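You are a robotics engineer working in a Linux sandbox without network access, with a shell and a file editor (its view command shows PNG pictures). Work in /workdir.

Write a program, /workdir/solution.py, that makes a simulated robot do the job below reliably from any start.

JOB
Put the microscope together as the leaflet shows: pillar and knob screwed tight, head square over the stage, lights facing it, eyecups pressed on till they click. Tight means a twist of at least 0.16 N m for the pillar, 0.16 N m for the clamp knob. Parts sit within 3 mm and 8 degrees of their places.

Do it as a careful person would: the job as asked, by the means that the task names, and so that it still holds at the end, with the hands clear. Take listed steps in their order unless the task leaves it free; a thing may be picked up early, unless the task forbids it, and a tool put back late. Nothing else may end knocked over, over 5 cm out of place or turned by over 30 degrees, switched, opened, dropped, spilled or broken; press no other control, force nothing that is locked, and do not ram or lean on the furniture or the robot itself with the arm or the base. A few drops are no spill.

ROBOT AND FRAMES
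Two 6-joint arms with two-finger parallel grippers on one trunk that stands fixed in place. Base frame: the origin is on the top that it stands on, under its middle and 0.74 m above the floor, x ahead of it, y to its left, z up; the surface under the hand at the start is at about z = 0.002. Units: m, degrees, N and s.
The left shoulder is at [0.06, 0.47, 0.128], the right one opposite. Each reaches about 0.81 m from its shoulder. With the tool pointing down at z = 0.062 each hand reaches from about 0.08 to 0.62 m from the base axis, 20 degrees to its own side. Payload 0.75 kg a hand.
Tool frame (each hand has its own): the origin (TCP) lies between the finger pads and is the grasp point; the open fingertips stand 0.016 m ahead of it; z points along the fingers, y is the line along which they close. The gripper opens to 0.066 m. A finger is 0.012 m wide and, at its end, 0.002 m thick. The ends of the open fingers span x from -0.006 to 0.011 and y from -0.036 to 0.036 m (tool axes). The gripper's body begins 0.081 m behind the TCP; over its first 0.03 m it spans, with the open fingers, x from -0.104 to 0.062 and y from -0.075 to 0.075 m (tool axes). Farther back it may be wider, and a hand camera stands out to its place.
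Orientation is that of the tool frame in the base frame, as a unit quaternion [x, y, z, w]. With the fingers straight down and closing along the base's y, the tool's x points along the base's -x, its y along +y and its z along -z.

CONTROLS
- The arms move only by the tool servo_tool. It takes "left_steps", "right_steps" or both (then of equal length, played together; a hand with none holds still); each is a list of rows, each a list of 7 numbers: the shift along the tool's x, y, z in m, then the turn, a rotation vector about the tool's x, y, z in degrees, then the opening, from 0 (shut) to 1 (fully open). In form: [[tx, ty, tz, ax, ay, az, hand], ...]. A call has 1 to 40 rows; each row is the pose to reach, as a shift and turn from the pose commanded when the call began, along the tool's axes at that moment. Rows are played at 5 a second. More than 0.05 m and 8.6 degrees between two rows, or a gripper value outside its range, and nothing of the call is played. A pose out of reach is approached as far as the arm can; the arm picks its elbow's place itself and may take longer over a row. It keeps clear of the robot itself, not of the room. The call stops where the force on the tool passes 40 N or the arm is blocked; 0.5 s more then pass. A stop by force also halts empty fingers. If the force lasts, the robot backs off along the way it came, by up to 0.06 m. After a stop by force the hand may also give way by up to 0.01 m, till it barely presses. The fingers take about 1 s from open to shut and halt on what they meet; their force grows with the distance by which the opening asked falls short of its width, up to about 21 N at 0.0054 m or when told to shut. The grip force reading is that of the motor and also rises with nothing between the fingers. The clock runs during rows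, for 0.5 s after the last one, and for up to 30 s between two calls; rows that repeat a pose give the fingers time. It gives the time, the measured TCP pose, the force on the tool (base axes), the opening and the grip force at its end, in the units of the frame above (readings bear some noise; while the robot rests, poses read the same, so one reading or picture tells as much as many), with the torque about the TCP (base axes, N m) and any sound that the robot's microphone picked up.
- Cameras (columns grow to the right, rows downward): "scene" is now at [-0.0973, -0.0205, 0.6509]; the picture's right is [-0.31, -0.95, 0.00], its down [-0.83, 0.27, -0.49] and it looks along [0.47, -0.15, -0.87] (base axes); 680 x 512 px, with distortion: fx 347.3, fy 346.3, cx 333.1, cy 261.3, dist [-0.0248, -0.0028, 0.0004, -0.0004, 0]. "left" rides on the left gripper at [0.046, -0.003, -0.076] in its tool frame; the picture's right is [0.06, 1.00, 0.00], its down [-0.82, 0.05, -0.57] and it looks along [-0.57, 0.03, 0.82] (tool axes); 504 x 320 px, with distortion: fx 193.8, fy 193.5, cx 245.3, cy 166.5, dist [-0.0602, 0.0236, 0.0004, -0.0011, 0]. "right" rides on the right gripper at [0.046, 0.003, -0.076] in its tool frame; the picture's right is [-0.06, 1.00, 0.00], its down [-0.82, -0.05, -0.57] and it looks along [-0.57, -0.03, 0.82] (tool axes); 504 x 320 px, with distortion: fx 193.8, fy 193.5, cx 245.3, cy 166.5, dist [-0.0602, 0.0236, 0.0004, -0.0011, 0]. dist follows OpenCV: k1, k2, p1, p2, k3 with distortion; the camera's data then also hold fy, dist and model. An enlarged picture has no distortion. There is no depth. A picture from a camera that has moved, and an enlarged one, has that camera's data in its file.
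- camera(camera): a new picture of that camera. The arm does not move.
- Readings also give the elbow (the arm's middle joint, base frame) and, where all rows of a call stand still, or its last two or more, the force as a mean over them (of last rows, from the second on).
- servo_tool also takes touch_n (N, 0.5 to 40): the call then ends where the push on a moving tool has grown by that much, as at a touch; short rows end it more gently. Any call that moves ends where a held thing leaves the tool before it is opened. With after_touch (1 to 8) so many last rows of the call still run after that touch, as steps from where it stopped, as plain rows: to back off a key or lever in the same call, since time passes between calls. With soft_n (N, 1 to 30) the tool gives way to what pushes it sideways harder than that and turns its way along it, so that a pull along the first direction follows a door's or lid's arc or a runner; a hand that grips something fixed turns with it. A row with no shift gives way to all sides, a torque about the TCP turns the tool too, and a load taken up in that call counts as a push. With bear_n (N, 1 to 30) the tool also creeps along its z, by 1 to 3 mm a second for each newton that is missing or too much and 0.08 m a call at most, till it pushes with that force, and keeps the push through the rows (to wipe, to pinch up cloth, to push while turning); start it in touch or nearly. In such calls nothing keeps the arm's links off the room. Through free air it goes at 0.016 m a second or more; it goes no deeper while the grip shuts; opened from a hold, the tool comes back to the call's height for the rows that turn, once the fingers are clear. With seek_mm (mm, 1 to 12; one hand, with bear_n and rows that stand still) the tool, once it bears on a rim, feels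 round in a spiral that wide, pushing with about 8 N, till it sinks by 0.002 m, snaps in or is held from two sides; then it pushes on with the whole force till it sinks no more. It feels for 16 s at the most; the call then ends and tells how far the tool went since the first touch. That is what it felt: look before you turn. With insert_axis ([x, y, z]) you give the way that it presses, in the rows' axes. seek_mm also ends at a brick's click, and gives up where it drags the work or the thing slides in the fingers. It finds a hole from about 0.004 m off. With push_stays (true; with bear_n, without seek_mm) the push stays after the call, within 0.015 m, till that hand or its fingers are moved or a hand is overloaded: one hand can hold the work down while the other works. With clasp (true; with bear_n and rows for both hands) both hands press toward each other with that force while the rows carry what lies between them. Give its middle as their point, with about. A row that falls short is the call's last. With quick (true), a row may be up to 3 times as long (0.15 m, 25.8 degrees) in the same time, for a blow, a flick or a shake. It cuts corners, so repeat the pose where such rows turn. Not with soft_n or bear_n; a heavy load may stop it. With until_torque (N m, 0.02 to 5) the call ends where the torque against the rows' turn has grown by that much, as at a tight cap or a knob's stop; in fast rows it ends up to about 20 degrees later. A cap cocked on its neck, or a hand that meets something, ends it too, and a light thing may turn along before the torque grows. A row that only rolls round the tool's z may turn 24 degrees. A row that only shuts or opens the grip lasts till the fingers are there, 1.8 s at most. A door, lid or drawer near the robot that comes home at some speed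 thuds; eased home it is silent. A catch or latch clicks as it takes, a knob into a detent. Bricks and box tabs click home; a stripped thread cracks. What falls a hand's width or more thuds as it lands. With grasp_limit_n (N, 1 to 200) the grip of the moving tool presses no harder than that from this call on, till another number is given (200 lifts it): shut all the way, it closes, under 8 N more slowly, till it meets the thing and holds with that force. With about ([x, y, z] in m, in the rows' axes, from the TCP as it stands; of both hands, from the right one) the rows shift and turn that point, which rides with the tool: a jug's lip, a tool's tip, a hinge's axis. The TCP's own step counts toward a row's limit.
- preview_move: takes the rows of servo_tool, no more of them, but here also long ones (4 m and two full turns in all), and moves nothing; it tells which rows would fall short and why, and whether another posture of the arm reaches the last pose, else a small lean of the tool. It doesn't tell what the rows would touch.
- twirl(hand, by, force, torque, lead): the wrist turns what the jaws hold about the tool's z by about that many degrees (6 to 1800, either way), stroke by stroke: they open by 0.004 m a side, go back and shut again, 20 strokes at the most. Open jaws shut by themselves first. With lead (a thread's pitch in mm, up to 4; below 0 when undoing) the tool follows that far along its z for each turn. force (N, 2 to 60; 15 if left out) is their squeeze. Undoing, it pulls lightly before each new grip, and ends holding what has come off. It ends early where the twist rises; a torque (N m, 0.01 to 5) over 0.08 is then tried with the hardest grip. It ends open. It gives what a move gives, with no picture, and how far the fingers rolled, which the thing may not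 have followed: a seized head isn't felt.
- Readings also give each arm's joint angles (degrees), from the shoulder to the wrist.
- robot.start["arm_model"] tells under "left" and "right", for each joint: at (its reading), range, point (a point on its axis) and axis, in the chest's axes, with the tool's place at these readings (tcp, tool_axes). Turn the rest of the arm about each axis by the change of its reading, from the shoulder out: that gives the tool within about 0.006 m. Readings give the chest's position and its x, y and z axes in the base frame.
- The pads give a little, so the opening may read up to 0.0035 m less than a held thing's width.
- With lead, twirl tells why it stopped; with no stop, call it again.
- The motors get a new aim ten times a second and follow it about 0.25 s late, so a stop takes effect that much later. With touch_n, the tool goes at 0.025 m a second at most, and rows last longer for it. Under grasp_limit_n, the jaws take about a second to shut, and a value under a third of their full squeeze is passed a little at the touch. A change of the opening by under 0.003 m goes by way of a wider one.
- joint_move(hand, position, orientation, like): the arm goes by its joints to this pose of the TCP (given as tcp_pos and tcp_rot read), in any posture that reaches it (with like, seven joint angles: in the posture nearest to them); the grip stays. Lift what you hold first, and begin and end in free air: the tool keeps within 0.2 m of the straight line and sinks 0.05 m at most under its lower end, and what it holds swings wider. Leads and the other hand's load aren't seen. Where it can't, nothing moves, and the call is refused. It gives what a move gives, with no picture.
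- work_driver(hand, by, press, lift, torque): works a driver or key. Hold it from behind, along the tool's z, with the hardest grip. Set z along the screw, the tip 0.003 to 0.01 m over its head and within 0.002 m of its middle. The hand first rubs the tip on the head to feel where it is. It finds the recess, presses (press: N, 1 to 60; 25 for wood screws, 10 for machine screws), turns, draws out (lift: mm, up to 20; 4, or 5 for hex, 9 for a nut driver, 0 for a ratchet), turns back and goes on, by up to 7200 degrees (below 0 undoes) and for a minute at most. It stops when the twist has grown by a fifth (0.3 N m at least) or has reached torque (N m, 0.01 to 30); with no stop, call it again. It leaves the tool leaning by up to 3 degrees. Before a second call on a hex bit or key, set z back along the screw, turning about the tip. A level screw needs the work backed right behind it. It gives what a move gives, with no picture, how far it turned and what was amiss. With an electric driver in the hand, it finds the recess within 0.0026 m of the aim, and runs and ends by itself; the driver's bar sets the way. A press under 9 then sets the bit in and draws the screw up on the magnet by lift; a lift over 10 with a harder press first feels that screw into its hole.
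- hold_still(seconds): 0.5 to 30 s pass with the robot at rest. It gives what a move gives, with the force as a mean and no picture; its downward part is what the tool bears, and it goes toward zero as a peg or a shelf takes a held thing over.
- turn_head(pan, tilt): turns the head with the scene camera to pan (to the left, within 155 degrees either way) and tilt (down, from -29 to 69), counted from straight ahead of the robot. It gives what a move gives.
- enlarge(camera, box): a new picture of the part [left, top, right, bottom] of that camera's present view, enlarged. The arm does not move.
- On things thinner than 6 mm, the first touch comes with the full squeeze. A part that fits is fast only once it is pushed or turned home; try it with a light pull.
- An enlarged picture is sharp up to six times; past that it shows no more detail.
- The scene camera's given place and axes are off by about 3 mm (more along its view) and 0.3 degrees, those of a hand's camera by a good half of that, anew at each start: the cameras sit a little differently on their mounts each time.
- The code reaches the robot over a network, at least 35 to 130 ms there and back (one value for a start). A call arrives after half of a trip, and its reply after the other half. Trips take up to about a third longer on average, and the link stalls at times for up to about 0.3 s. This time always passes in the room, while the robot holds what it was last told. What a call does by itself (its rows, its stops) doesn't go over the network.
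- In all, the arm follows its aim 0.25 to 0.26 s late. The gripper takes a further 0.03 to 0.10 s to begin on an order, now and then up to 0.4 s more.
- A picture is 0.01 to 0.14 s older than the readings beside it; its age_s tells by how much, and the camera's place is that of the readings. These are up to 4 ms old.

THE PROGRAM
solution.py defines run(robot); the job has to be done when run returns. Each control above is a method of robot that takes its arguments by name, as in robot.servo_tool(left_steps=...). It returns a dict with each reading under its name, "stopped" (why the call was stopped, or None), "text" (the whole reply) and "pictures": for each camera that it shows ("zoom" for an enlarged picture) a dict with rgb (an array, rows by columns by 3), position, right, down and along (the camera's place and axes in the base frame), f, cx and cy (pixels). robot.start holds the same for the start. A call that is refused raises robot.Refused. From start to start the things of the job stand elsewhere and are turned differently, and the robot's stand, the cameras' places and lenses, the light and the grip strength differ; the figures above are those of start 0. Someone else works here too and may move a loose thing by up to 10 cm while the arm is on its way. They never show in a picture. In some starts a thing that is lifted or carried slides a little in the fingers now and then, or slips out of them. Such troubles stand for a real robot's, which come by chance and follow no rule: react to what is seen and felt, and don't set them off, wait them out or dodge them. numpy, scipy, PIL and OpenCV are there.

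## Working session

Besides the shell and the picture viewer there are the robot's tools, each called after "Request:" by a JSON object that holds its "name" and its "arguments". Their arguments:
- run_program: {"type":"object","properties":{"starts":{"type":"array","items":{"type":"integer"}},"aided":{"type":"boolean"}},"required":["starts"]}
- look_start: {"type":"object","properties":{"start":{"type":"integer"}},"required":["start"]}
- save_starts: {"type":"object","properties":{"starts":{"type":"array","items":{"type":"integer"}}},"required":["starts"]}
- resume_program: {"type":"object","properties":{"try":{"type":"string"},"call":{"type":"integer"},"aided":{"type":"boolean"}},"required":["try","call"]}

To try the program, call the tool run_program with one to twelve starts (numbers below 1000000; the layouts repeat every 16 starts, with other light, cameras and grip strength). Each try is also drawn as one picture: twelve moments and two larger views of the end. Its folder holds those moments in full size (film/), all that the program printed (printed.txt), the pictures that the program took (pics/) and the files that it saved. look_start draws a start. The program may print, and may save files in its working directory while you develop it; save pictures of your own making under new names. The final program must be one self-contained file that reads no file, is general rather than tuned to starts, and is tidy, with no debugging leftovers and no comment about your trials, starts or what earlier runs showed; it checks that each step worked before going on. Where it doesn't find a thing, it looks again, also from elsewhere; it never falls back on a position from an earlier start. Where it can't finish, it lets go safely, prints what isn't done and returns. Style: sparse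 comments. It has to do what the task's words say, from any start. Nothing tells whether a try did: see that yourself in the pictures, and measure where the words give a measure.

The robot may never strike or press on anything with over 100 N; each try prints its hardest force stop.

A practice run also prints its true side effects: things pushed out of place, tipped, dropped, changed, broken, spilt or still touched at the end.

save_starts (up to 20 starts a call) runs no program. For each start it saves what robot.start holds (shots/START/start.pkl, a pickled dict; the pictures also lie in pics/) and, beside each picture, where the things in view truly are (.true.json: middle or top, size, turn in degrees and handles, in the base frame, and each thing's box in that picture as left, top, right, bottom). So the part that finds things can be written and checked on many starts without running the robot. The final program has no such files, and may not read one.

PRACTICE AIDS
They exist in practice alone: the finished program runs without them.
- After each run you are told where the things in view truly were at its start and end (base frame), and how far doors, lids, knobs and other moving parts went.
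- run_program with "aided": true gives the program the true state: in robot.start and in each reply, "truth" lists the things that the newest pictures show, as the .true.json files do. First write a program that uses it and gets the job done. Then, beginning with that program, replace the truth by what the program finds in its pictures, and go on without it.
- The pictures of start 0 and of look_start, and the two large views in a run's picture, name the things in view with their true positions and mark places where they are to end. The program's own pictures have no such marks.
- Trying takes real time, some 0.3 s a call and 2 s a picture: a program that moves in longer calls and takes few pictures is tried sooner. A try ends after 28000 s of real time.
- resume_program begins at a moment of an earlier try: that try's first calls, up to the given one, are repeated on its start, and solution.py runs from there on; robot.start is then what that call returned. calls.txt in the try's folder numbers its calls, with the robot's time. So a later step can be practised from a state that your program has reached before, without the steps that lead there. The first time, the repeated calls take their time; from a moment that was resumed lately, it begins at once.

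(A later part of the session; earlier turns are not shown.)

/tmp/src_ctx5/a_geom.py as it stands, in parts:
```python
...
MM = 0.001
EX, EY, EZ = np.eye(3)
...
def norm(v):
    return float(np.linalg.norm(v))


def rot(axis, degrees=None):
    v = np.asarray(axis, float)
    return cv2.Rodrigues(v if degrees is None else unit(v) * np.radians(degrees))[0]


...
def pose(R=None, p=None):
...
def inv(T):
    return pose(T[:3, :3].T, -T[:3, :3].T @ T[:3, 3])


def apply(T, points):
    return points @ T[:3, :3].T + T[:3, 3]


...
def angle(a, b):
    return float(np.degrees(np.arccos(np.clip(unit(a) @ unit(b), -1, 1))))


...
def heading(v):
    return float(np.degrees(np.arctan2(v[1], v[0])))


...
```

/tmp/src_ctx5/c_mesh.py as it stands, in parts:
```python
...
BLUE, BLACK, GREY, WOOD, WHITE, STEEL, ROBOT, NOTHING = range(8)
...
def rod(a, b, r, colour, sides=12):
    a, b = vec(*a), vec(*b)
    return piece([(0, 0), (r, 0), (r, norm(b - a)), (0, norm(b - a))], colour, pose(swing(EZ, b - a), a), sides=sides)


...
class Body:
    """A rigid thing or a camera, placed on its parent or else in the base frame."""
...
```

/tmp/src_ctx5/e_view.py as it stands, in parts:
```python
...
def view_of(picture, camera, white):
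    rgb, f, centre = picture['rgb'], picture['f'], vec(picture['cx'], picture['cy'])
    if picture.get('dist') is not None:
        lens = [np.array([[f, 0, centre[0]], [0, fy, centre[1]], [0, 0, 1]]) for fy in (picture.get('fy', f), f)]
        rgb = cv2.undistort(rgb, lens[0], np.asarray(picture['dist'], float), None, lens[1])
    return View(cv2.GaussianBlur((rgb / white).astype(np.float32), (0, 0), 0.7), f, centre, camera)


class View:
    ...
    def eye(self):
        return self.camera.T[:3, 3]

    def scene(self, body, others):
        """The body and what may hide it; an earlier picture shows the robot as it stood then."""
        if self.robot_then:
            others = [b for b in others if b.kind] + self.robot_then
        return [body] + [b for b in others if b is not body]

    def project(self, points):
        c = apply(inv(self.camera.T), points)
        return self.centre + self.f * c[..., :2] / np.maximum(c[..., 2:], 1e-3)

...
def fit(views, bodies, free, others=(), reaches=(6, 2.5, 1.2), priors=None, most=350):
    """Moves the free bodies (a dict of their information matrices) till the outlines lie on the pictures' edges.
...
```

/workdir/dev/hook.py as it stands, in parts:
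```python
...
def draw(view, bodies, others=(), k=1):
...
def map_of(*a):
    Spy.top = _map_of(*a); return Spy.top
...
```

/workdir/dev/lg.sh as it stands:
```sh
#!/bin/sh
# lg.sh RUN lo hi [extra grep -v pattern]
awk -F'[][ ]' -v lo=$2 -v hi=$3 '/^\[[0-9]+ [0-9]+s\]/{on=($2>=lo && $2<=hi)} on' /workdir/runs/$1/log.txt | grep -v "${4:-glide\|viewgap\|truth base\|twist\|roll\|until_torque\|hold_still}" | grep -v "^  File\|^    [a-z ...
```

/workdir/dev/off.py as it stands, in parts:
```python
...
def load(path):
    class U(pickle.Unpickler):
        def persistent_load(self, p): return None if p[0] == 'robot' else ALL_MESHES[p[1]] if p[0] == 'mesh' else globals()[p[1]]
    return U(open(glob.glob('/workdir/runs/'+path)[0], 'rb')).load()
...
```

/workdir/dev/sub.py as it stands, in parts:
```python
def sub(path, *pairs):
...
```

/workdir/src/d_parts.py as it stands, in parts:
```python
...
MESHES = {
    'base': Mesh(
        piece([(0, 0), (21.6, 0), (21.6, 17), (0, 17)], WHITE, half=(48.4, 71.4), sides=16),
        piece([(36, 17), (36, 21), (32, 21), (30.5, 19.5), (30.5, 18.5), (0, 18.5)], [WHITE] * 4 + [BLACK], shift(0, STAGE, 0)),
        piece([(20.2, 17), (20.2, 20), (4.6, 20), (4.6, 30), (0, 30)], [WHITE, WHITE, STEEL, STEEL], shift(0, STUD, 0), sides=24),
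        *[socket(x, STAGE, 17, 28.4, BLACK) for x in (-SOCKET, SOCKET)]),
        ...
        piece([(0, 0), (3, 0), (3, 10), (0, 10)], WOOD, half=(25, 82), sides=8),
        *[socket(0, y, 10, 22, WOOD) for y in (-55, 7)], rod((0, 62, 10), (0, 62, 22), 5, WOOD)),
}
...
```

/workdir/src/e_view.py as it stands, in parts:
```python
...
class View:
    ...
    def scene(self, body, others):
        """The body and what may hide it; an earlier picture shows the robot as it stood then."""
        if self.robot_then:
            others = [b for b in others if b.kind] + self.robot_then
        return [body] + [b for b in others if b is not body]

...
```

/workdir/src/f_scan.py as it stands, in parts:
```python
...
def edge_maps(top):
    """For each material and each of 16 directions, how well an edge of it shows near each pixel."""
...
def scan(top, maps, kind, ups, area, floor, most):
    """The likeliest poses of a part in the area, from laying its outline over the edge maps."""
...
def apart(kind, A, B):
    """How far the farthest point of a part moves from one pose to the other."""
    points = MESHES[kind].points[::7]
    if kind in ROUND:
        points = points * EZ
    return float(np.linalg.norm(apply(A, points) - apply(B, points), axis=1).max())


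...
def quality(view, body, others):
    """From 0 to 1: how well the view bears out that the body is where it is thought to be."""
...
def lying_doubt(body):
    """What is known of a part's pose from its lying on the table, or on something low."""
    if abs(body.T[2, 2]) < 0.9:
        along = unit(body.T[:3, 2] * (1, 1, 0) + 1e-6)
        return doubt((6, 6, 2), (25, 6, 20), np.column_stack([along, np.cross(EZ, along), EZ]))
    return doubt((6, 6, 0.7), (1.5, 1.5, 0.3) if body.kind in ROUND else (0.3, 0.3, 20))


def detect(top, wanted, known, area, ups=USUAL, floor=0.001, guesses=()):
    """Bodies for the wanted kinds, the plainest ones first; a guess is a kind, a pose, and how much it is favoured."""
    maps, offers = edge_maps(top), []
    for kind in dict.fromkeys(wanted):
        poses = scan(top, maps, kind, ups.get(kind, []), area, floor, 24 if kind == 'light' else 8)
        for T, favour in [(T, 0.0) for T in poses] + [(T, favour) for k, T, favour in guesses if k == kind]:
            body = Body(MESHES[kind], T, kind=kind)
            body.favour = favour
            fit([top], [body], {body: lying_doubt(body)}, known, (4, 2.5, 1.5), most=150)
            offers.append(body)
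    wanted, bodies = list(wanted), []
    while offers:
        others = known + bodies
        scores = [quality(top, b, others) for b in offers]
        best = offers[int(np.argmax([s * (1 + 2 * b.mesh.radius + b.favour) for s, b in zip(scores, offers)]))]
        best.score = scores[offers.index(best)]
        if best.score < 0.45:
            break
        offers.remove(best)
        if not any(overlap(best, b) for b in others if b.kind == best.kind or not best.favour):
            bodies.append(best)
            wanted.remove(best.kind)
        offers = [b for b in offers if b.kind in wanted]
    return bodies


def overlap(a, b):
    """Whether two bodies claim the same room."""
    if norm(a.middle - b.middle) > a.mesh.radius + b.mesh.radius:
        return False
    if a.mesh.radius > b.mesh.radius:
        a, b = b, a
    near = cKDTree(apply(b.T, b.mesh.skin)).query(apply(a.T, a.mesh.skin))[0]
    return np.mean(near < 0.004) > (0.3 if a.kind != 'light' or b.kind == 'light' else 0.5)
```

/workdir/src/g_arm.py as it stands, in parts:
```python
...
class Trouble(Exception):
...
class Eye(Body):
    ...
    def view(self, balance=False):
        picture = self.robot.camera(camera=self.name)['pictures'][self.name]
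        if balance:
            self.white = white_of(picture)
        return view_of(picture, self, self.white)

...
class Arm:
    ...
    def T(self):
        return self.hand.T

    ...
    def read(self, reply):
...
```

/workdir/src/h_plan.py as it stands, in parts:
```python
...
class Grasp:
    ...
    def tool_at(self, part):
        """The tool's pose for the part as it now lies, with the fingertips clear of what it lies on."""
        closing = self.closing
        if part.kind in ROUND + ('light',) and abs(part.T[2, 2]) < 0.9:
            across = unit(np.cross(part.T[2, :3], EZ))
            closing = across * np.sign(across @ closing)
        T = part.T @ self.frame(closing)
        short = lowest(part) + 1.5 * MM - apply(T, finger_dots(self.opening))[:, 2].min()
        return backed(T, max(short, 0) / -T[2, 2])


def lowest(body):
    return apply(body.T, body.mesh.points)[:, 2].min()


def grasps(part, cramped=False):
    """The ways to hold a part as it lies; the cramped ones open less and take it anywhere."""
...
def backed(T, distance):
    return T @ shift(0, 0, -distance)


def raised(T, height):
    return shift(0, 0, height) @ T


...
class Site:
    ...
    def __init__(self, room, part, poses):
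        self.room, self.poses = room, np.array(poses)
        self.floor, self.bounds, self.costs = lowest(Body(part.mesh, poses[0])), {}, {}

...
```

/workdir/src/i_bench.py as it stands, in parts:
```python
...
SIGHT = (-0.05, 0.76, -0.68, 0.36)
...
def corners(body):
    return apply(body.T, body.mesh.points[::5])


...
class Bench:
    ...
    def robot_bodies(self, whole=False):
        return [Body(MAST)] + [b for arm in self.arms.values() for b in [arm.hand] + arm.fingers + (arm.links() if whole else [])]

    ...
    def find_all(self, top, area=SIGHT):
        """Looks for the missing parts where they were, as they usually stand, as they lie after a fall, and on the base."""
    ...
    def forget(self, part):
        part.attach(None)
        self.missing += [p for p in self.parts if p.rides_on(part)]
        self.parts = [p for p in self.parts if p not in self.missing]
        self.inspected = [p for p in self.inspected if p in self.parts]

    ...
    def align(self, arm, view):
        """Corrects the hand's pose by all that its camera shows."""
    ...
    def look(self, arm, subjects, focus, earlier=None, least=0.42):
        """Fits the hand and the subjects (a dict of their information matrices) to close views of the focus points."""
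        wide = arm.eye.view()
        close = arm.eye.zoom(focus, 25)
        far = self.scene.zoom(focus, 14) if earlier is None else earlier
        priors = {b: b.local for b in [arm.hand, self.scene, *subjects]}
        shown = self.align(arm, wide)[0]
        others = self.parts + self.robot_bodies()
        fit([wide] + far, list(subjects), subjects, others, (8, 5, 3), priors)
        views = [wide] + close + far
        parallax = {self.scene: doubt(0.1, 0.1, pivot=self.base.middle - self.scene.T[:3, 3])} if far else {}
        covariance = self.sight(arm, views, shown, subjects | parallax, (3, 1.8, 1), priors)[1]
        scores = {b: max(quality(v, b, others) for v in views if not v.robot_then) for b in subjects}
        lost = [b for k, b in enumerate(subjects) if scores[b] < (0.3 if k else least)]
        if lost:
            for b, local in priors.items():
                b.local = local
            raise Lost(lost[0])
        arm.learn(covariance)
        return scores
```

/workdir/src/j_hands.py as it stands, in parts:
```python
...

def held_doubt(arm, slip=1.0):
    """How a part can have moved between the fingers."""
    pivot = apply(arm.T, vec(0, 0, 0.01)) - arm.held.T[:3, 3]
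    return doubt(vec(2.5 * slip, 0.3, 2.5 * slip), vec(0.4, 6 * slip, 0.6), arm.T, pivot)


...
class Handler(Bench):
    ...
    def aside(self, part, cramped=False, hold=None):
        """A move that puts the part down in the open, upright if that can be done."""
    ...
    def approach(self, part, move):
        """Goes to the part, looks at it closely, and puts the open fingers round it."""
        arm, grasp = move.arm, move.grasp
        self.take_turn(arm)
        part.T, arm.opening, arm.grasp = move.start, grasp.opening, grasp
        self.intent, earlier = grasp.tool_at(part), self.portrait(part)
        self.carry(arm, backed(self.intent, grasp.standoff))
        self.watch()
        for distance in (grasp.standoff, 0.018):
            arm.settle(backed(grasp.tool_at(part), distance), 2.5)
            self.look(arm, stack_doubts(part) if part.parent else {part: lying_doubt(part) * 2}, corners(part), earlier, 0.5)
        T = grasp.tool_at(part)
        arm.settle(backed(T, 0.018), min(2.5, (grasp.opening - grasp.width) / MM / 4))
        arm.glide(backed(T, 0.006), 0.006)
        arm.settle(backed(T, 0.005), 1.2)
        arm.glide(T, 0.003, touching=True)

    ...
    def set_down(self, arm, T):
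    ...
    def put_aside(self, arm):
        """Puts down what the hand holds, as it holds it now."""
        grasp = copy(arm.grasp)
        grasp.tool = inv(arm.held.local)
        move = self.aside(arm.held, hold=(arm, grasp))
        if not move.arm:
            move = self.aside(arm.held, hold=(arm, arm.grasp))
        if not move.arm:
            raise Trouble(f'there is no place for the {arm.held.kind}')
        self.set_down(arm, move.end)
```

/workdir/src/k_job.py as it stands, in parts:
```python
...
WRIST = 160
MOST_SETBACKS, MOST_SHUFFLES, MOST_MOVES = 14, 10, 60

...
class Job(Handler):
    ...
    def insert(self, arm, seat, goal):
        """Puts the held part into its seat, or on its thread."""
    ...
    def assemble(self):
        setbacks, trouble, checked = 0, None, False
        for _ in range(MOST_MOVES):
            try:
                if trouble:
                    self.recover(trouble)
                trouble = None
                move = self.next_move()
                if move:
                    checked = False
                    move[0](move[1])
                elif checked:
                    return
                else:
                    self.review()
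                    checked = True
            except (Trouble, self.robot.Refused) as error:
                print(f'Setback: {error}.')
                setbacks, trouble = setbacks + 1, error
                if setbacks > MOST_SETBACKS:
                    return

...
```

```bash
cd /workdir; sed -n 7,24p /tmp/top.txt | cut -c1-100; for s in 37 44; do echo == $s; grep -E "plan|aside|STEP|RECOVER|search|review|before lower|pick|find_in" runs/031_start$s/log.txt | cut -c1-220 | head -42; done
```

```text
  PID USER      PR  NI    VIRT    RES    SHR S  %CPU  %MEM     TIME+ COMMAND
    1 root      10 -10   70900  18012   9260 S   0.0   0.4   0:54.97 process_a+
    2 root      20   0       0      0      0 S   0.0   0.0   0:00.02 kthreadd
    3 root      20   0       0      0      0 S   0.0   0.0   0:00.00 pool_work+
    4 root       0 -20       0      0      0 I   0.0   0.0   0:00.00 kworker/R+
    5 root       0 -20       0      0      0 I   0.0   0.0   0:00.00 kworker/R+
  PID USER      PR  NI    VIRT    RES    SHR S  %CPU  %MEM     TIME+ COMMAND
 4028 agent     20   0  571040 193856  54348 R  90.3   4.8   1:23.24 python3.13
 4038 agent     20   0  571076 193980  54344 R  71.3   4.8   1:21.78 python3.13
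 4064 agent     20   0  571080 193952  54364 S  23.8   4.8   1:13.99 python3.13
    1 root      10 -10   70880  17996   9260 S   0.0   0.4   0:55.74 process_a+
    2 root      20   0       0      0      0 S   0.0   0.0   0:00.02 kthreadd
  PID USER      PR  NI    VIRT    RES    SHR S  %CPU  %MEM     TIME+ COMMAND
 4047 agent     20   0  618568 240656  54488 R 100.2   5.9   2:19.18 python3.13
 4060 agent     20   0  571560 194440  54396 R  14.3   4.8   1:36.36 python3.13
 4024 agent     20   0  571560 194224  54160 R   9.5   4.8   1:37.26 python3.13
    1 root      10 -10   70932  18100   9260 S   4.8   0.4   0:56.56 process_a+
 2350 root      20   0       0      0      0 I   4.8   0.0   0:03.13 kworker/1+
== 37
[15 5s] ==== STEP plate
[15 5s] plan plate at [395.7  49.5   5. ] cost 3.02 direct True right lean 22.5 depth 3.0 open 66 q [ 50.3  54.9  44.4  21.2  71.1 111. ] -> [ 47.2   9.2 119.9  21.   64.8  46.7] end [ 210.9 -205.3   22.8] 
[35 63s] pick plate width 58.4 of 59.6 
[44 71s]   before lower: in hand [-2.8 -0.1 18.7] [23.6 -0.1]
[53 79s] ==== STEP light
[57 84s] plan light at [329.6 -90.   13.2] cost 1.93 direct True right lean -22.5 depth 7.0 open 32 q [ 67.5  44.3  69.9 -32.5  91.9 -49.1] -> [ 47.2 -21.7 149.2  19.8  35.1 -48.4] end [ 200.7 -258.4   23.9] 
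[70 98s] pick light width 14.8 of 15.6 
[80 106s]   before lower: in hand [10.4 -0.2 33.7] [-22.3  -0.1]
[91 117s] ==== STEP light
[95 120s] plan light at [229.6 -76.9  10.9] cost inf direct True none 
[95 120s] aside light at [229.6 -76.9  10.9] none 
[95 120s] aside light at [229.6 -76.9  10.9] left lean -90 depth 2.5 open 26 q [-75.1  48.1  51.5  -0.7  80.8 -61.3] -> [-49.1  32.9  84.    8.7  46.5 -26. ] end [429.2  76.9   7. ] cpu 7
[110 150s] pick light width 9.6 of 9.5 cpu 4
[120 159s] find_in_hand [-2.1  0.  14.5] [-78.7  -0.1] 
[123 159s]   before lower: in hand [-2.1  0.  14.5] [-78.7  -0.1]
[134 173s] ==== STEP light
[134 173s] plan light at [456.7  66.8   2.6] cost 4.78 direct False left lean -90.0 depth 7.0 open 32 q [-46.5  49.1  52.6   1.5  78.4 -18.1] -> [-87.5  12.1 119.   17.1  33.6 -39.1] end [101.5  89.9   7. ] cpu 9
[145 191s] pick light width 14.6 of 15.6 
[157 201s]   before lower: in hand [24.5  0.6 12.4] [-89.5  -0.5]
[167 212s] ==== STEP light
[167 212s] plan light at [124.6  62.2   0.2] cost 2.72 direct True right lean 45.0 depth 7.0 open 32 q [ 73.   31.3  99.   62.1  35.4 -98.4] -> [ 56.9  37.1  79.9  10.7 106.9  13.9] end [ 220.6 -152.1   24. ] cpu 5
[180 235s] pick light width 14.6 of 15.6 
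[191 247s] RECOVER Trouble('the light sits badly in the fingers') 
[206 258s] review missing [] 
[206 258s] aside light at [ 260.1 -564.9  295.9] none cpu 23
[206 258s] aside light at [ 260.1 -564.9  295.9] none cpu 24
[206 258s] RECOVER Trouble('there is no place for the light') 
  File "solution.py", line 1796, in put_aside
[221 296s] review missing [] 
[221 296s] aside light at [ 259.1 -563.4  293. ] none cpu 20
[221 296s] aside light at [ 259.1 -563.4  293. ] none cpu 25
[221 296s] RECOVER Trouble('there is no place for the light') 
  File "solution.py", line 1796, in put_aside
[236 334s] review missing [] 
[236 334s] aside light at [ 259.4 -565.3  294.2] none cpu 20
[236 334s] aside light at [ 259.4 -565.3  294.2] none cpu 23
[236 334s] RECOVER Trouble('there is no place for the light') 
  File "solution.py", line 1796, in put_aside
[251 372s] review missing [] 
[251 372s] aside light at [ 258.6 -564.1  293.7] none cpu 19
[251 372s] aside light at [ 258.6 -564.1  293.7] none cpu 20
[251 372s] RECOVER Trouble('there is no place for the light') 
== 44
[15 6s] ==== STEP plate
[22 47s] aside light at [ 128.3 -176.4   12.7] right lean -75.0 depth 2.5 open 32 q [ 69.3   7.2 124.4  12.   60.2  42.3] -> [ -4.5  21.1 102.5  -2.5  64.3  -3.7] end [ 425.2 -505.3    8.5] cpu 5
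[25 56s] RECOVER Lost('the light is not where it was') 
  File "solution.py", line 1695, in pick
[41 66s] review missing [] cpu 14
[41 66s] ==== STEP plate
[41 66s] plan plate at [ 108.2 -179.1    5.1] cost 2.41 direct True right lean 7.5 depth 3.0 open 66 q [ 75.9   3.1 131.1   7.2  46.8  87.9] -> [ 43.2   2.5 126.5   6.8  50.2 105. ] end [ 274.  -238.    22.7] 
[54 96s] pick plate width 58.5 of 59.6 
[64 103s]   before lower: in hand [-1.6 -0.2 20.3] [8.1 0.1]
[74 113s] ==== STEP light
[79 120s] aside light at [152.4  29.5   8.9] none 
[83 124s] plan light at [152.8  29.4   8.1] cost inf direct True none 
[83 124s] plan light at [152.4  29.5   8.9] cost inf direct True none 
[83 124s] aside light at [152.8  29.4   8.1] none 
[83 124s] aside light at [152.4  29.5   8.9] none 
[83 124s] aside light at [152.4  29.5   8.9] none 
[83 124s] aside eyecup at [235.   15.1  10.4] right lean 15.0 depth 8.0 open 54 q [64.1 36.8 76.8 14.8 65.8 91.6] -> [ 67.2  -4.5 140.7  12.9  55.9  39.2] end [ 100. -260.    2.] 
[94 156s] pick eyecup width 34.7 of 38.0 
[102 163s]   before lower: in hand [-3.  -0.3 21.9] [14.6 -0. ]
[112 175s] ==== STEP light
[112 175s] aside light at [152.4  29.5   8.9] none 
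[112 175s] plan light at [152.8  29.4   8.1] cost inf direct True none 
[112 175s] plan light at [152.4  29.5   8.9] cost inf direct True none 
[112 175s] aside light at [152.8  29.4   8.1] none 
[112 175s] aside light at [152.4  29.5   8.9] none 
[112 175s] aside light at [152.4  29.5   8.9] none 
[112 175s] aside knob at [157.2 -81.   12.5] right lean 15.0 depth 10.0 open 49 q [73.  27.7 92.7  3.6 74.9 19.7] -> [-5.1 28.5 91.2  0.7 77.   5.4] end [ 460. -500.    2.] 
[125 205s] pick knob width 32.3 of 33.2 
[134 216s]   before lower: in hand [-5.5 -0.2 24.8] [16.7 -0.1]
[144 226s] ==== STEP light
[144 226s] aside light at [152.4  29.5   8.9] none 
[144 226s] plan light at [152.8  29.4   8.1] cost inf direct True none 
[144 226s] plan light at [152.4  29.5   8.9] cost inf direct True none 
[144 226s] aside light at [152.8  29.4   8.1] none 
[144 226s] aside light at [152.4  29.5   8.9] none 
[144 226s] aside light at [152.4  29.5   8.9] none 
[144 226s] aside light at [152.8  29.4   8.1] none 
[144 226s] aside light at [152.8  29.4   8.1] none 
[144 226s] aside light at [152.4  29.5   8.9] none 
[144 226s] aside light at [152.4  29.5   8.9] none 
[144 226s] aside light at [152.8  29.4   8.1] none 
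[144 226s] RECOVER Trouble('the light cannot be taken') 
```

```bash
cd /workdir && cat dev/looks.py; ls runs/031_start44 | grep -E "look|map" | head -20 | tr '\n' ' '; python - <<'E'
import cv2,numpy as np
d='/workdir/runs/031_start44/'
a=[cv2.imread(d+f) for f in ('map0015.jpg','map0041.jpg')]
print(a[0].shape)
a=[cv2.resize(i[470:760,230:650],None,fx=1.9,fy=1.9,interpolation=cv2.INTER_CUBIC) for i in a]
cv2.imwrite('/tmp/a.png',np.hstack(a))
E
```

```text
import sys,glob,cv2,re,os,numpy as np
if os.path.exists('/tmp/a.png'): os.remove('/tmp/a.png')
d=sys.argv[1]; num=lambda f:int(re.findall(r'look(\d+)',f)[0])
fs=sorted(glob.glob(f'/workdir/runs/{d}/look*.jpg'))
if ',' in sys.argv[2]: fs=[f for f in fs if num(f) in eval(sys.argv[2])]
else: fs=[f for f in fs if int(sys.argv[2])<=num(f)<=int(sys.argv[-1])]
ims=[cv2.putText(cv2.imread(f),str(num(f)),(5,20),0,.7,(0,0,255),2) for f in fs]
W=max(i.shape[1] for i in ims)
cv2.imwrite('/tmp/a.png',np.vstack([np.pad(i,((0,0),(0,W-i.shape[1]),(0,0))) for i in ims]))
look0022.jpg look0046.jpg look0049.jpg look0059.jpg look0064.jpg look0074.jpg look0079.jpg look0083.jpg look0088.jpg look0091.jpg look0102.jpg look0112.jpg look0118.jpg look0121.jpg look0134.jpg look0144.jpg map0015.jpg map0041.jpg map0160.jpg map0172.jpg (800, 1027, 3)
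```

View /tmp/a.png

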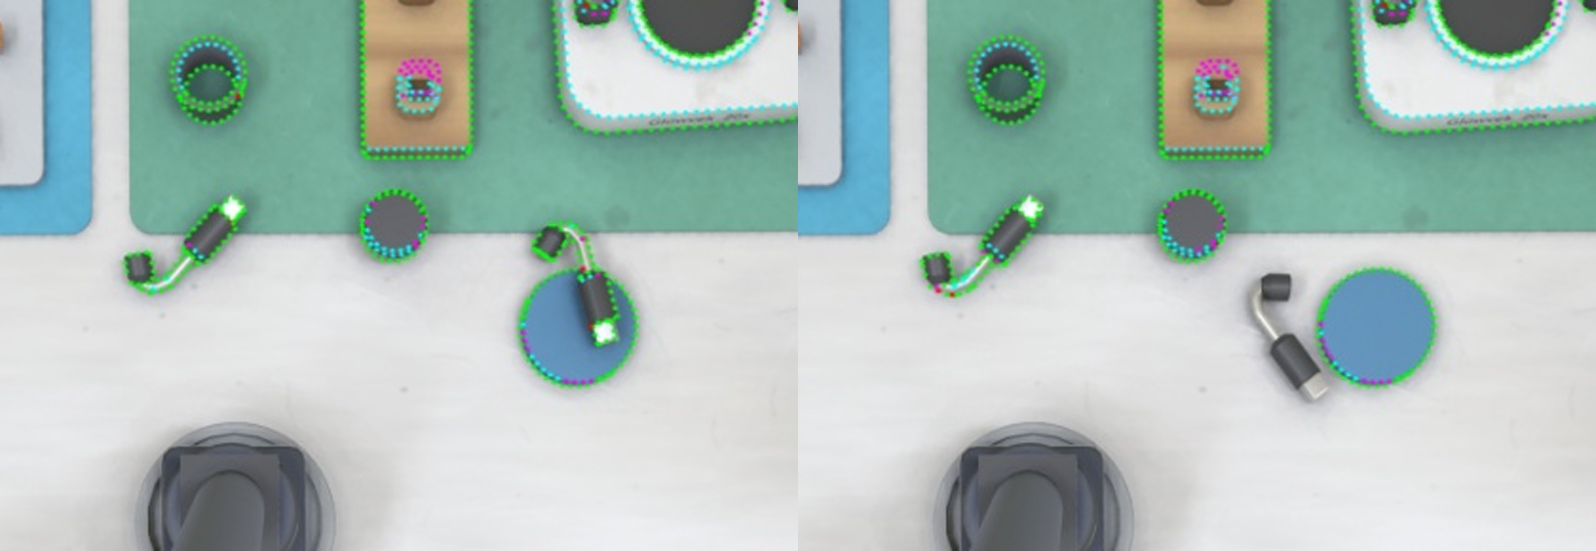

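```bash
cd /workdir && cat > /tmp/t1.py <<'E'
exec(open('/workdir/dev/off.py').read())
b=load('031_start44/step_plate_41*')
L=[p for p in b.parts if p.kind=='light']
for p in L: print(p.middle*1000,p.T[2,:3],heading(p.T[:3,2]),lowest(p)*1000)
print(overlap(*L), np.mean(cKDTree(apply(L[0].T,L[0].mesh.skin)).query(apply(L[1].T,L[1].mesh.skin))[0]<0.004))
E
python /tmp/t1.py; sed -n '/^def fit/,$p' src/e_view.py; ls runs/031_start44/pics | sed -n 1,200p | grep png | tr '\n' ' ' | cut -c1-900
```

```text
[153.26  29.89   8.3 ] [ 0.27 -0.96 -0.1 ] 137.11034043161393 -1.805517972520548
[147.68  28.95  19.37] [ 0.16 -0.99  0.07] 142.25282933918257 8.490772145988593
False 0.27310924369747897
def fit(views, bodies, free, others=(), reaches=(6, 2.5, 1.2), priors=None, most=350):
    """Moves the free bodies (a dict of their information matrices) till the outlines lie on the pictures' edges.

    Reaches are in mm. Returns the share of the outlines that was found, and the covariance of the free poses."""
    movers = list(free)
    start = {b: (priors or {}).get(b, b.local) for b in movers}
    scene = list(bodies) + [b for b in others if b not in bodies]
    for reach in reaches:
        outlines = [Outline(v, b, scene, most=most) for v in views for b in bodies]
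        for o in outlines:
            o.scale = o.view.scale(o.body.middle) * MM
            o.reach = float(np.clip(reach * o.scale, 3, 70))
            o.search(o.reach)
        for width in (0.6, 0.5, 0.4, 0.3, 0.25, 0.2):
            H, rhs = np.zeros((6 * len(movers),) * 2), np.zeros(6 * len(movers))
            for k, b in enumerate(movers):
                s = slice(6 * k, 6 * k + 6)
                H[s, s] = free[b]
                rhs[s] = free[b] @ gap(b.T, start[b] if b.parent is None else b.parent.T @ start[b])
            for o in outlines:
                if len(o.at):
                    blur = max(width * o.reach, 0.9)
                    way, trust = o.match(blur)
                    J = slopes(o, movers)
                    w = trust / (1.0 + (0.3 * o.scale) ** 2 + (0.7 * blur) ** 2)
                    swell = w * o.outward / np.sqrt(w @ o.outward ** 2 + (0.3 + 0.15 * o.scale) ** -2)
                    H += J.T @ (J * w[:, None]) - np.outer(swell @ J, swell @ J)
                    rhs += J.T @ (w * way) - (swell @ J) * (swell @ way)
            step = np.linalg.solve(H, rhs) if movers else ()
            locals_ = []
            for k, b in enumerate(movers):
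                T = moved(b.T, step[6 * k:6 * k + 6])
                locals_.append(T if b.parent is None else inv(b.parent.T) @ T)
            for b, local in zip(movers, locals_):
                b.local = local
    found, sought = np.sum([o.support(max(1.2, 0.35 * o.scale)) for o in outlines], 0)
    return found / (sought + 5), np.linalg.inv(H)
000_left.png 000_right.png 000_scene.png 005_scene.png 006_scene.png 007_zoom.png 008_zoom.png 009_zoom.png 010_zoom.png 011_zoom.png 012_zoom.png 013_zoom.png 014_zoom.png 015_zoom.png 016_zoom.png 020_right.png 021_zoom.png 022_zoom.png 024_right.png 025_zoom.png 026_zoom.png 029_scene.png 037_scene.png 038_zoom.png 039_zoom.png 040_zoom.png 041_zoom.png 042_zoom.png 043_zoom.png 044_zoom.png 045_zoom.png 046_zoom.png 047_zoom.png 050_scene.png 051_right.png 052_zoom.png 054_right.png 055_zoom.png 065_right.png 066_zoom.png 067_zoom.png 071_right.png 072_zoom.png 073_zoom.png 082_right.png 083_zoom.png 084_zoom.png 085_zoom.png 089_right.png 090_zoom.png 091_zoom.png 093_right.png 094_zoom.png 095_zoom.png 098_scene.png 099_right.png 100_zoom.png 102_right.png 103_zoom.png 110_scene.png 113_right.png 114_zoom.png 115_zoom.png 124_right.png 125_zoom.png 126_zoom.png 127_zoom.png 130_sce
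```

```bash
cd /workdir && W=200 dev/lg.sh 031_start37 92 191 glide | cut -c1-220; python dev/looks.py 031_start37 95,120,134,167,176
```

```text
[95 120s]   look r hand [-0.7  0.7  0.2] [ 0.2  0.  -0.2] | light q=0.53 [-2.4  0.2  4.1] [-5.9  2.1  0.3]
[95 120s] inspect None 
[95 120s] plan light at [229.6 -76.9  10.9] cost inf direct True none 
[95 120s] aside light at [229.6 -76.9  10.9] none 
[95 120s] aside light at [229.6 -76.9  10.9] left lean -90 depth 2.5 open 26 q [-75.1  48.1  51.5  -0.7  80.8 -61.3] -> [-49.1  32.9  84.    8.7  46.5 -26. ] end [429.2  76.9   7. ] cpu 7
[99 140s] calibrate left [ 0.7 -0.7  0.1 -1.5  1.1 -1.3] [-0.   1.1  0.2] eye [ 44.6  -2.3 -74.9] 
[104 143s]   look l hand [-2.1  0.5 -3.2] [0.1 0.2 0.1] | light q=0.61 [-0.2 -0.2  0.8] [-1.1  1.5  0.4]
[107 145s]   look l hand [ 0.1  0.3 -0.2] [0.  0.  0.1] | light q=0.66 [-0.6  0.1  1. ] [-0.3  0.   0. ]
[110 150s] pick light width 9.6 of 9.5 cpu 4
[120 159s] find_in_hand [-2.1  0.  14.5] [-78.7  -0.1] 
[123 159s]   before lower: in hand [-2.1  0.  14.5] [-78.7  -0.1]
[126 166s]     > servo_tool {'bear_n': 2} F [0.89, -0.61, 1.68] Tq [0.03, 0.03, 0.04] w 0.0093 | 
[127 168s]     > servo_tool {'bear_n': 2} F [0.67, -0.17, 3.39] Tq [0.12, 0.12, -0.01] w 0.0093 | 
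[128 169s]     > servo_tool {'bear_n': 2} F [1.06, -0.1, 5.06] Tq [-0.08, -0.03, -0.01] w 0.0093 | 
[128 169s] lower 4.6 
[134 173s]   look l hand [ 0.9 -1.  -0.3] [-0.1 -0.1  0. ] | light q=0.83 [-5.1  7.2  0.1] [ 8.8 18.2  2.1]
[134 173s] set_down None cpu 4
[134 173s] ==== STEP light
[134 173s] plan light at [456.7  66.8   2.6] cost 4.78 direct False left lean -90.0 depth 7.0 open 32 q [-46.5  49.1  52.6   1.5  78.4 -18.1] -> [-87.5  12.1 119.   17.1  33.6 -39.1] end [101.5  89.9 
[139 185s]   look l hand [-0.9 -0.   3.8] [-0.1 -0.  -0. ] | light q=0.77 [-0.1  0.6 -0.8] [ 9.1 -4.6 -0.6]
[142 187s]   look l hand [-0.   0.1  1. ] [-0.  0.  0.] | light q=0.75 [ 0.7 -0.7 -0.5] [ 2.3 -2.7  0.2]
[145 191s] pick light width 14.6 of 15.6 
[153 199s]   look l hand [ 2.5  4.3 -3.4] [ 0.4 -0.2  0.2] | light q=0.66 [-1.   0.5 -2. ] [ 0.  -0.2  0.4]
[157 201s]   look l hand [-0.4  0.2  0. ] [ 0.1 -0.3  0.1] | light q=0.62 [-0.1  0.  -0.1] [0.  0.2 0.1]
[157 201s]   before lower: in hand [24.5  0.6 12.4] [-89.5  -0.5]
[160 206s]     > servo_tool {'bear_n': 2} F [-0.55, -0.44, 3.63] Tq [0.19, 0.08, 0.03] w 0.0146 | 
[161 208s]     > servo_tool {'bear_n': 2} F [-0.29, -0.12, 4.2] Tq [0.03, 0.08, 0.07] w 0.0146 | 
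[161 208s] lower -3.2 
[167 212s]   look l hand [-0.2 -0.   0.2] [-0.1  0.1 -0.2] | light q=0.70 [1.2 1.5 2.3] [ 35.3 -26.2   5.6]
[167 212s] set_down None cpu 4
[167 212s] ==== STEP light
[167 212s] plan light at [124.6  62.2   0.2] cost 2.72 direct True right lean 45.0 depth 7.0 open 32 q [ 73.   31.3  99.   62.1  35.4 -98.4] -> [ 56.9  37.1  79.9  10.7 106.9  13.9] end [ 220.6 -152.1
[174 229s]   look r hand [ 0.3  0.2 -2.7] [-0.2 -0.4 -0.1] | light q=0.88 [-0.1 -0.1  1.4] [ 25.4 -39.8   0.6]
[177 231s]   look r hand [-0.2  0.4  0.2] [ 0.  -0.1  0.2] | light q=0.89 [ 0.3  0.1 -0.1] [ 0.1 -0.4 -0.1]
[180 235s] pick light width 14.6 of 15.6 
[187 245s]   look r hand [-0.3 -0.7  1.4] [ 0.1  0.5 -0.1] | light q=0.91 [-0.5 -0.3  1.1] [ 0.4 -0.3  0.1] | base q=0.75 [-0.3  0.1  0. ] [ 0.  -0.  -0.3]
[191 247s]   look r hand [-0.1  0.3  0.2] [0.  0.1 0. ] | light q=0.86 [ 0.  -0.1  0. ] [ 0.2 -0.  -0.1] | base q=0.71 [ 0.1  0.1 -0. ] [ 0.  -0.  -0.1]
[191 247s] RECOVER Trouble('the light sits badly in the fingers') 
```

View /tmp/a.png

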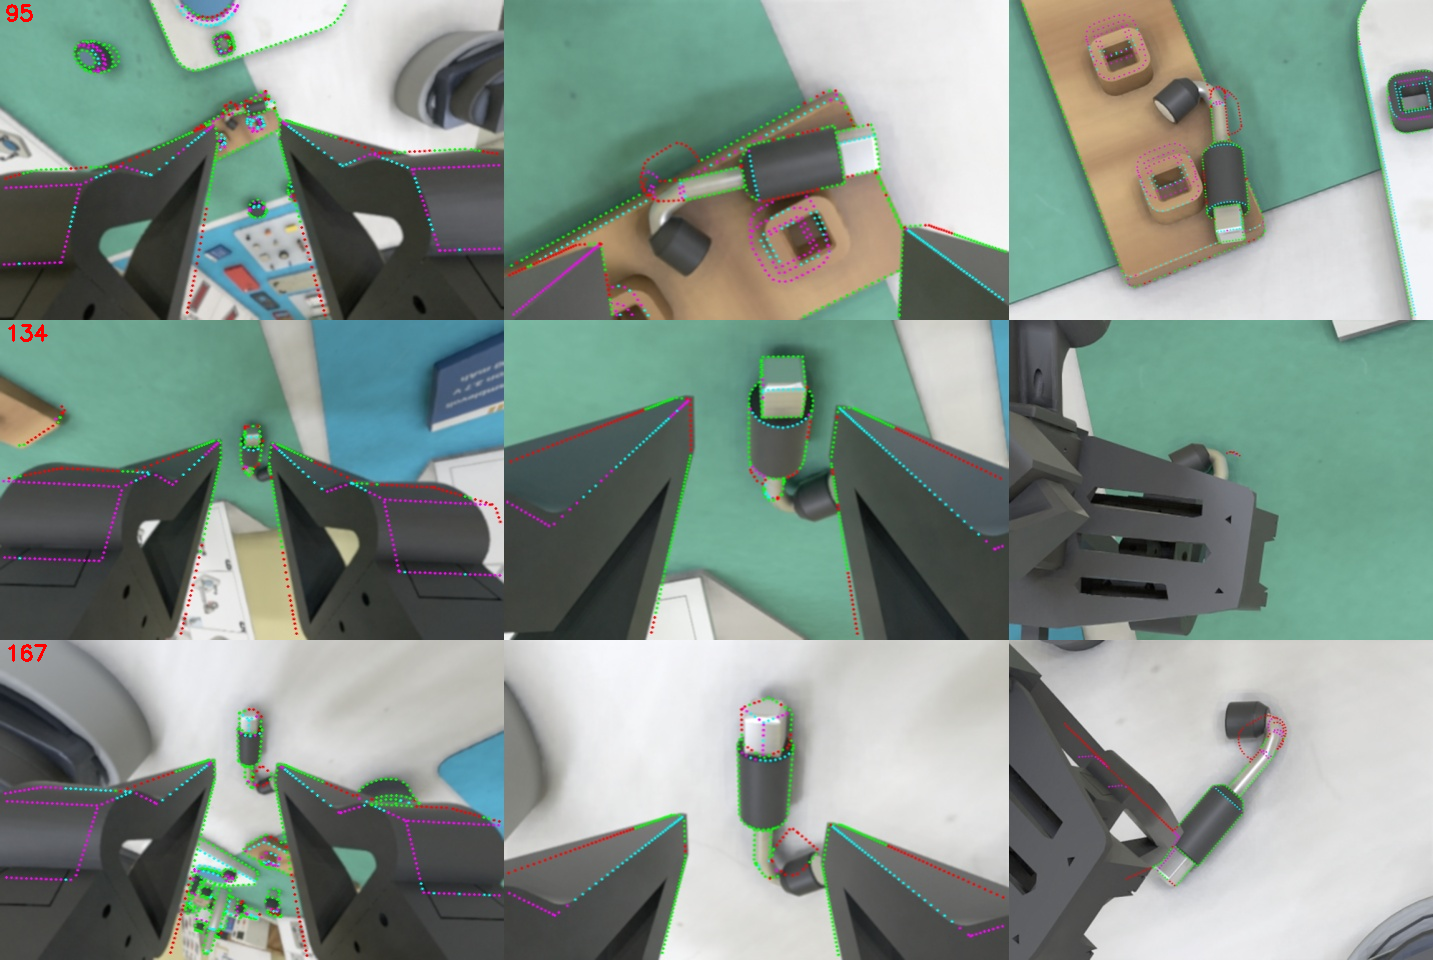

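```bash
cd /workdir && cat >> dev/off.py <<'E'
def pic(run,name):
    d=f'/workdir/runs/{run}/pics/{name}'; j=json.load(open(d+'.json')); j['rgb']=cv2.imread(d+'.png')[...,::-1].copy()
    if 'f' not in j: j['f']=j['fx']
    return j
def names(run): return sorted(os.path.basename(f)[:-4] for f in glob.glob(f'/workdir/runs/{run}/pics/*.png'))
def chart_at(run,b,first):
    ns=names(run); k=[i for i,n in enumerate(ns) if int(n.split('_')[0])==first][0]
    return [view_of(pic(run,n),b.scene,b.scene.white) for n in ns[k:k+10]]
E
cat > /tmp/t1.py <<'E'
exec(open('/workdir/dev/off.py').read())
ims=[]
for run in ('031_start37','031_start44','031_start40','031_start42','031_start43','028_start16'):
    b=load(run+'/step_plate_15.pkl'); top=map_of(chart_at(run,b,6),SIGHT)
    r=next(p for p in b.parts if p.kind=='rack'); row=[]
    for a in (0,180):
        r.T=r.T@pose(rot(EZ,a)); fit([top],[r],{r:lying_doubt(r)},b.parts,(3,1.5))
        q=quality(top,r,b.parts); im=draw(top,[r],b.parts,r,k=2); im=cv2.resize(im,(im.shape[1]*400//im.shape[0],400)).copy()
        cv2.putText(im,f'{q:.2f}',(3,20),0,.7,(255,0,0),2); row.append(im)
    ims+=row
cv2.imwrite('/tmp/a.png',np.hstack(ims)[...,::-1])
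E
python /tmp/t1.py
```

```text
(no output)
```

View /tmp/a.png

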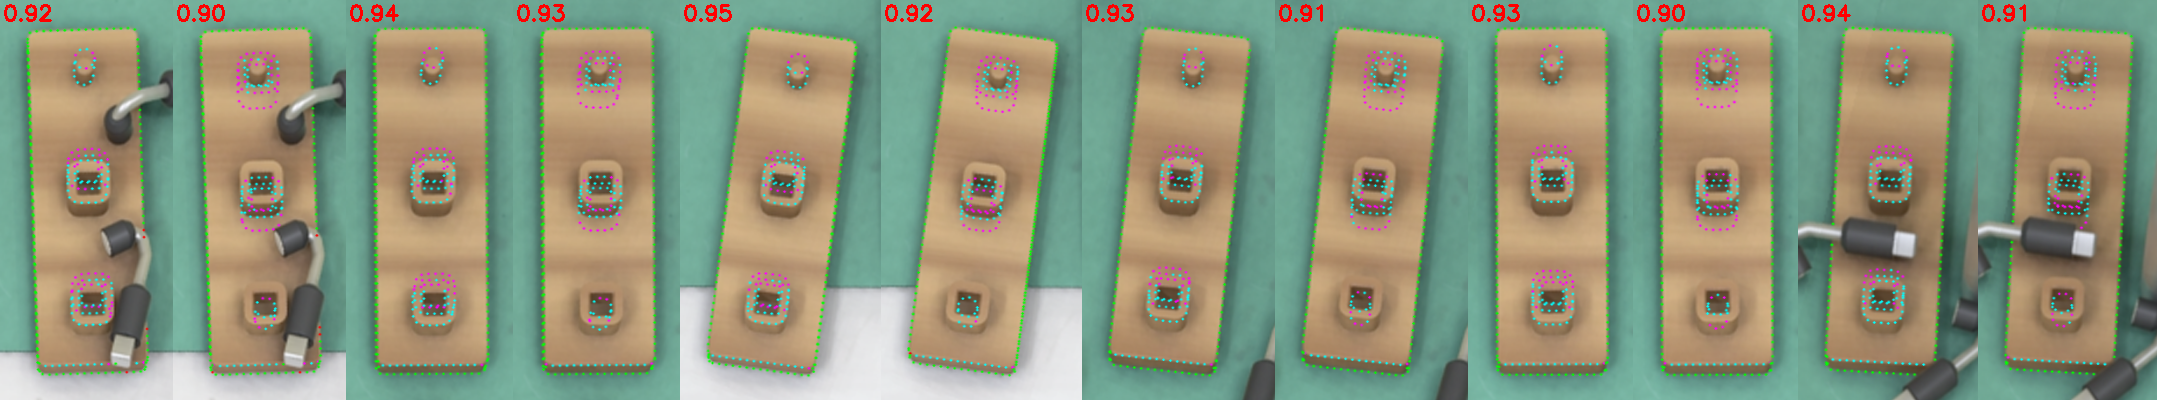

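```bash
cd /workdir && cat > /tmp/e.py <<'E'
import sys; sys.path.insert(0,'/workdir/dev')
from sub import sub
sub('src/d_parts.py',"for y in (-55, 7)], rod((0, 62, 10), (0, 62, 22), 5, WOOD))","for y in (-61, 0)], rod((0, 61, 10), (0, 61, 20), 5, WOOD))")
sub('src/e_view.py',
"        return [body] + [b for b in others if b is not body]",
"        beneath = ('rack', 'plate') if body.kind == 'light' else ()\n        return [body] + [b for b in others if b is not body and b.kind not in beneath]")
sub('src/f_scan.py',
"if not any(overlap(best, b) for b","if not any(overlap(top, best, b) for b",
("def overlap(",""),
'''def overlap(view, a, b):
    """Whether two bodies claim the same room or, if they are alike, the same piece of the view."""
    if norm(a.middle - b.middle) > a.mesh.radius + b.mesh.radius:
        return False
    a, b = sorted((a, b), key=lambda body: body.mesh.radius)
    mine, its = (apply(body.T, body.mesh.skin) for body in (a, b))
    if a.kind == b.kind and np.mean(cKDTree(view.project(its)).query(view.project(mine))[0] < 2) > 0.6:
        return True
    return np.mean(cKDTree(its).query(mine)[0] < 0.004) > (0.3 if a.kind != 'light' or b.kind == 'light' else 0.5)


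def find_side(light, known, views, others):
    """Finds which way a light's head points, if the views do not bear out the pose that it is thought to have."""
    before, best = light.T, (-1.0, None)
    for turn in (0, 45, -45, 90, -90, 135, -135, 180):
        light.T = before @ pose(rot(EZ, turn))
        fit(views, [light], {light: known}, others, (8, 5, 3, 1.5), most=100)
        scores = sorted(quality(view, light, others) for view in views)[-2:]
        best = max(best, (np.mean(scores) + 0.04 * (turn == 0) + 20 * min(lowest(light) + 0.002, 0), light.local), key=lambda b: b[0])
        if best[0] > 0.9:
            break
    light.local = best[1]


def lowest(body):
    return apply(body.T, body.mesh.points)[:, 2].min()
''')
sub('src/h_plan.py',
'''def lowest(body):
    return apply(body.T, body.mesh.points)[:, 2].min()


''','',
"short = lowest(part) + 1.5 * MM","short = max(lowest(part), 0) + 1.5 * MM",
"= lowest(Body(part.mesh, poses[0])), {}, {}","= max(lowest(Body(part.mesh, poses[0])), 0), {}, {}")
sub('src/i_bench.py',
('        priors = {b: b.local for b in [arm.hand, self.scene, *subjects]}','        parallax ='),
'''        priors = {b: b.local for b in [arm.hand, self.scene, *subjects]}
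        shown = self.align(arm, wide)[0]
        views, others = [wide] + close + far, self.parts + self.robot_bodies()
        for light in (b for b in subjects if b.kind == 'light'):
            find_side(light, subjects[light], views, others)
            priors[light] = light.local
        fit([wide] + far, list(subjects), subjects, others, (8, 5, 3), priors)
''')
sub('src/j_hands.py',
"def held_doubt(",'''class Misjudged(Exception):
    pass


def held_doubt(''',
"corners(part), earlier, 0.5)\n",
'''corners(part), earlier, 0.5)
            if max(apart(part.kind, part.T, move.start) / 0.012, angle(part.T[2, :3], move.start[2, :3]) / 20) > 1:
                raise Misjudged
''',
("        grasp = copy(arm.grasp)\n",""),
'''        for drop in (0, 0.008, 0.02):
            grasp = copy(arm.grasp)
            grasp.tool = backed(inv(arm.held.local), drop)
            move = self.aside(arm.held, hold=(arm, grasp))
            if move.arm:
                return self.set_down(arm, raised(move.end, drop))
        raise Trouble(f'there is no place for the {arm.held.kind}')
''')
sub('src/k_job.py',
"= 14, 10, 60","= 14, 12, 80",
"            except (Trouble, self.robot.Refused) as error:\n                print(f'Setback",
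"            except Misjudged:\n                self.intent = None\n            except (Trouble, self.robot.Refused) as error:\n                print(f'Setback")
E
python /tmp/e.py; cat > /tmp/t1.py <<'E'
exec(open('/workdir/dev/off.py').read())
ims=[]
for run,first in (('031_start37',6),('031_start44',37),('028_start16',6)):
    b=load(run+'/step_plate_15.pkl'); top=map_of(chart_at(run,b,first),SIGHT)
    for p in [p for p in b.parts if p.kind in('light','rack')]: b.forget(p); p.local=np.eye(4)
    t=time.time();b.find_all(top); print(time.time()-t,[p.kind for p in b.missing])
    ims.append(draw(top,b.parts,k=2)[500:1600,500:1300])
cv2.imwrite('/tmp/a.png',cv2.resize(np.hstack(ims),None,fx=.7,fy=.7,interpolation=cv2.INTER_AREA)[...,::-1])
E
python /tmp/t1.py
```

```text
16.98742914199829 []
14.382052421569824 []
14.151573657989502 []
```

View /tmp/a.png

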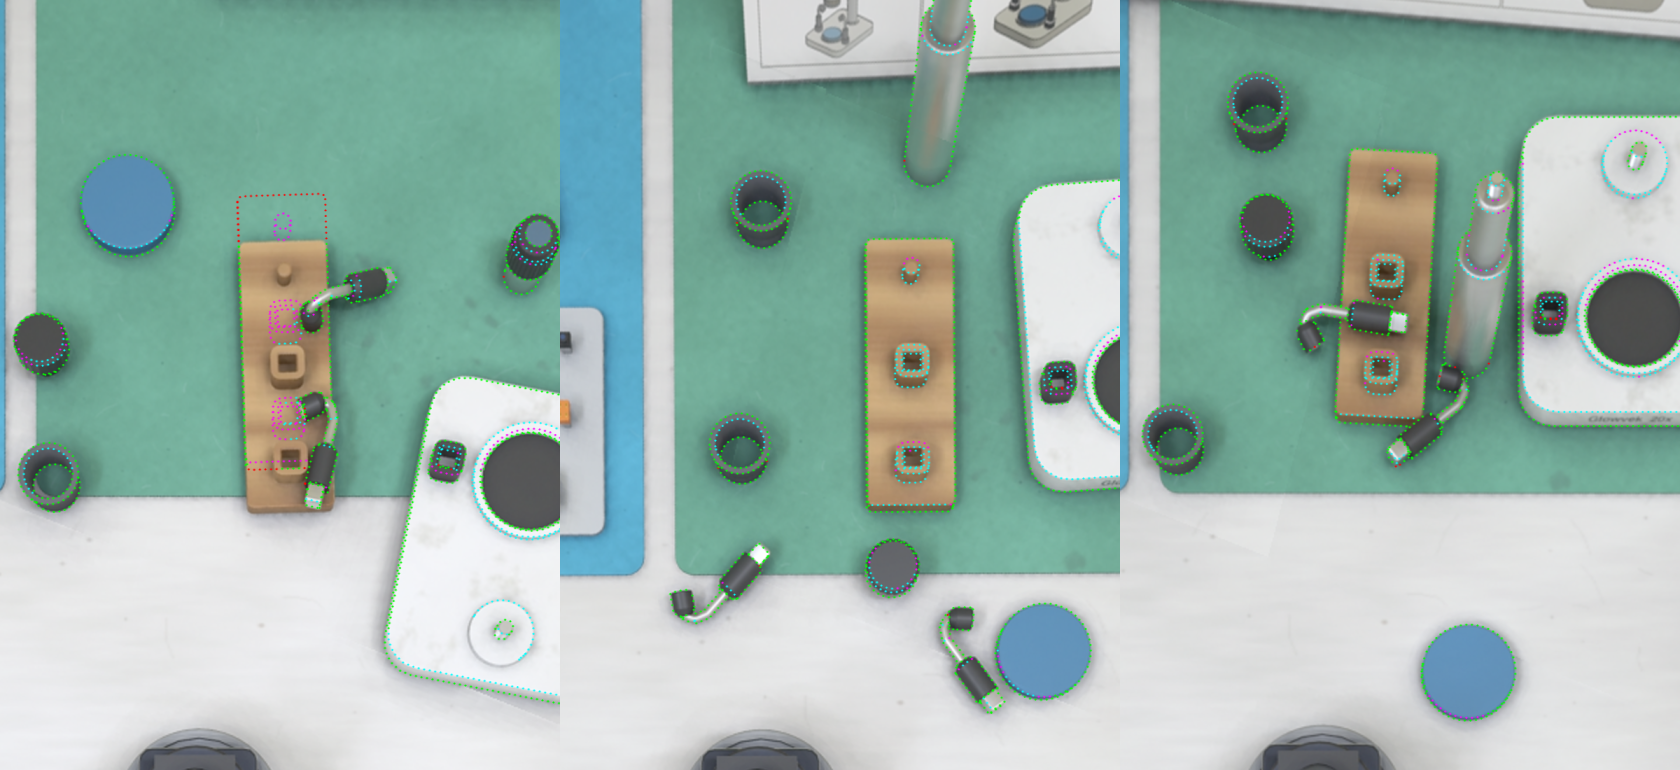

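```bash
cd /workdir && cat > /tmp/t1.py <<'E'
exec(open('/workdir/dev/off.py').read())
run='031_start37'
b=load(run+'/step_plate_15.pkl'); top=map_of(chart_at(run,b,6),SIGHT)
for p in b.parts: p.mesh=MESHES[p.kind]
r=next(p for p in b.parts if p.kind=='rack'); print('was',r.middle,quality(top,r,b.parts))
maps=edge_maps(top)
for T in scan(top,maps,'rack',[EZ],SIGHT,0.001,8):
    x=Body(r.mesh,T,kind='rack'); fit([top],[x],{x:lying_doubt(x)},[p for p in b.parts if p is not r],(4,2.5,1.5),most=150)
    print(np.round(x.middle*1000),round(heading(x.T[:3,0])),round(quality(top,x,[p for p in b.parts if p is not r]),2),[overlap(top,x,p) for p in b.parts if p.kind=='light'])
E
python /tmp/t1.py
```

```text
was [ 0.28 -0.05  0.01] 0.9542056060927264
[284. -53.  12.] 92 0.92 [np.False_, np.False_]
[284. -53.  12.] -88 0.95 [np.False_, np.False_]
[276. -53.  12.] 92 0.7 [np.False_, np.False_]
[302. -52.  12.] 92 0.56 [np.False_, np.False_]
[276. -53.  12.] -88 0.68 [np.False_, np.False_]
[302. -52.  12.] -88 0.63 [np.False_, np.False_]
[320. -52.  12.] 92 0.37 [np.False_, np.False_]
[313. -52.  12.] -88 0.48 [np.False_, np.False_]
```

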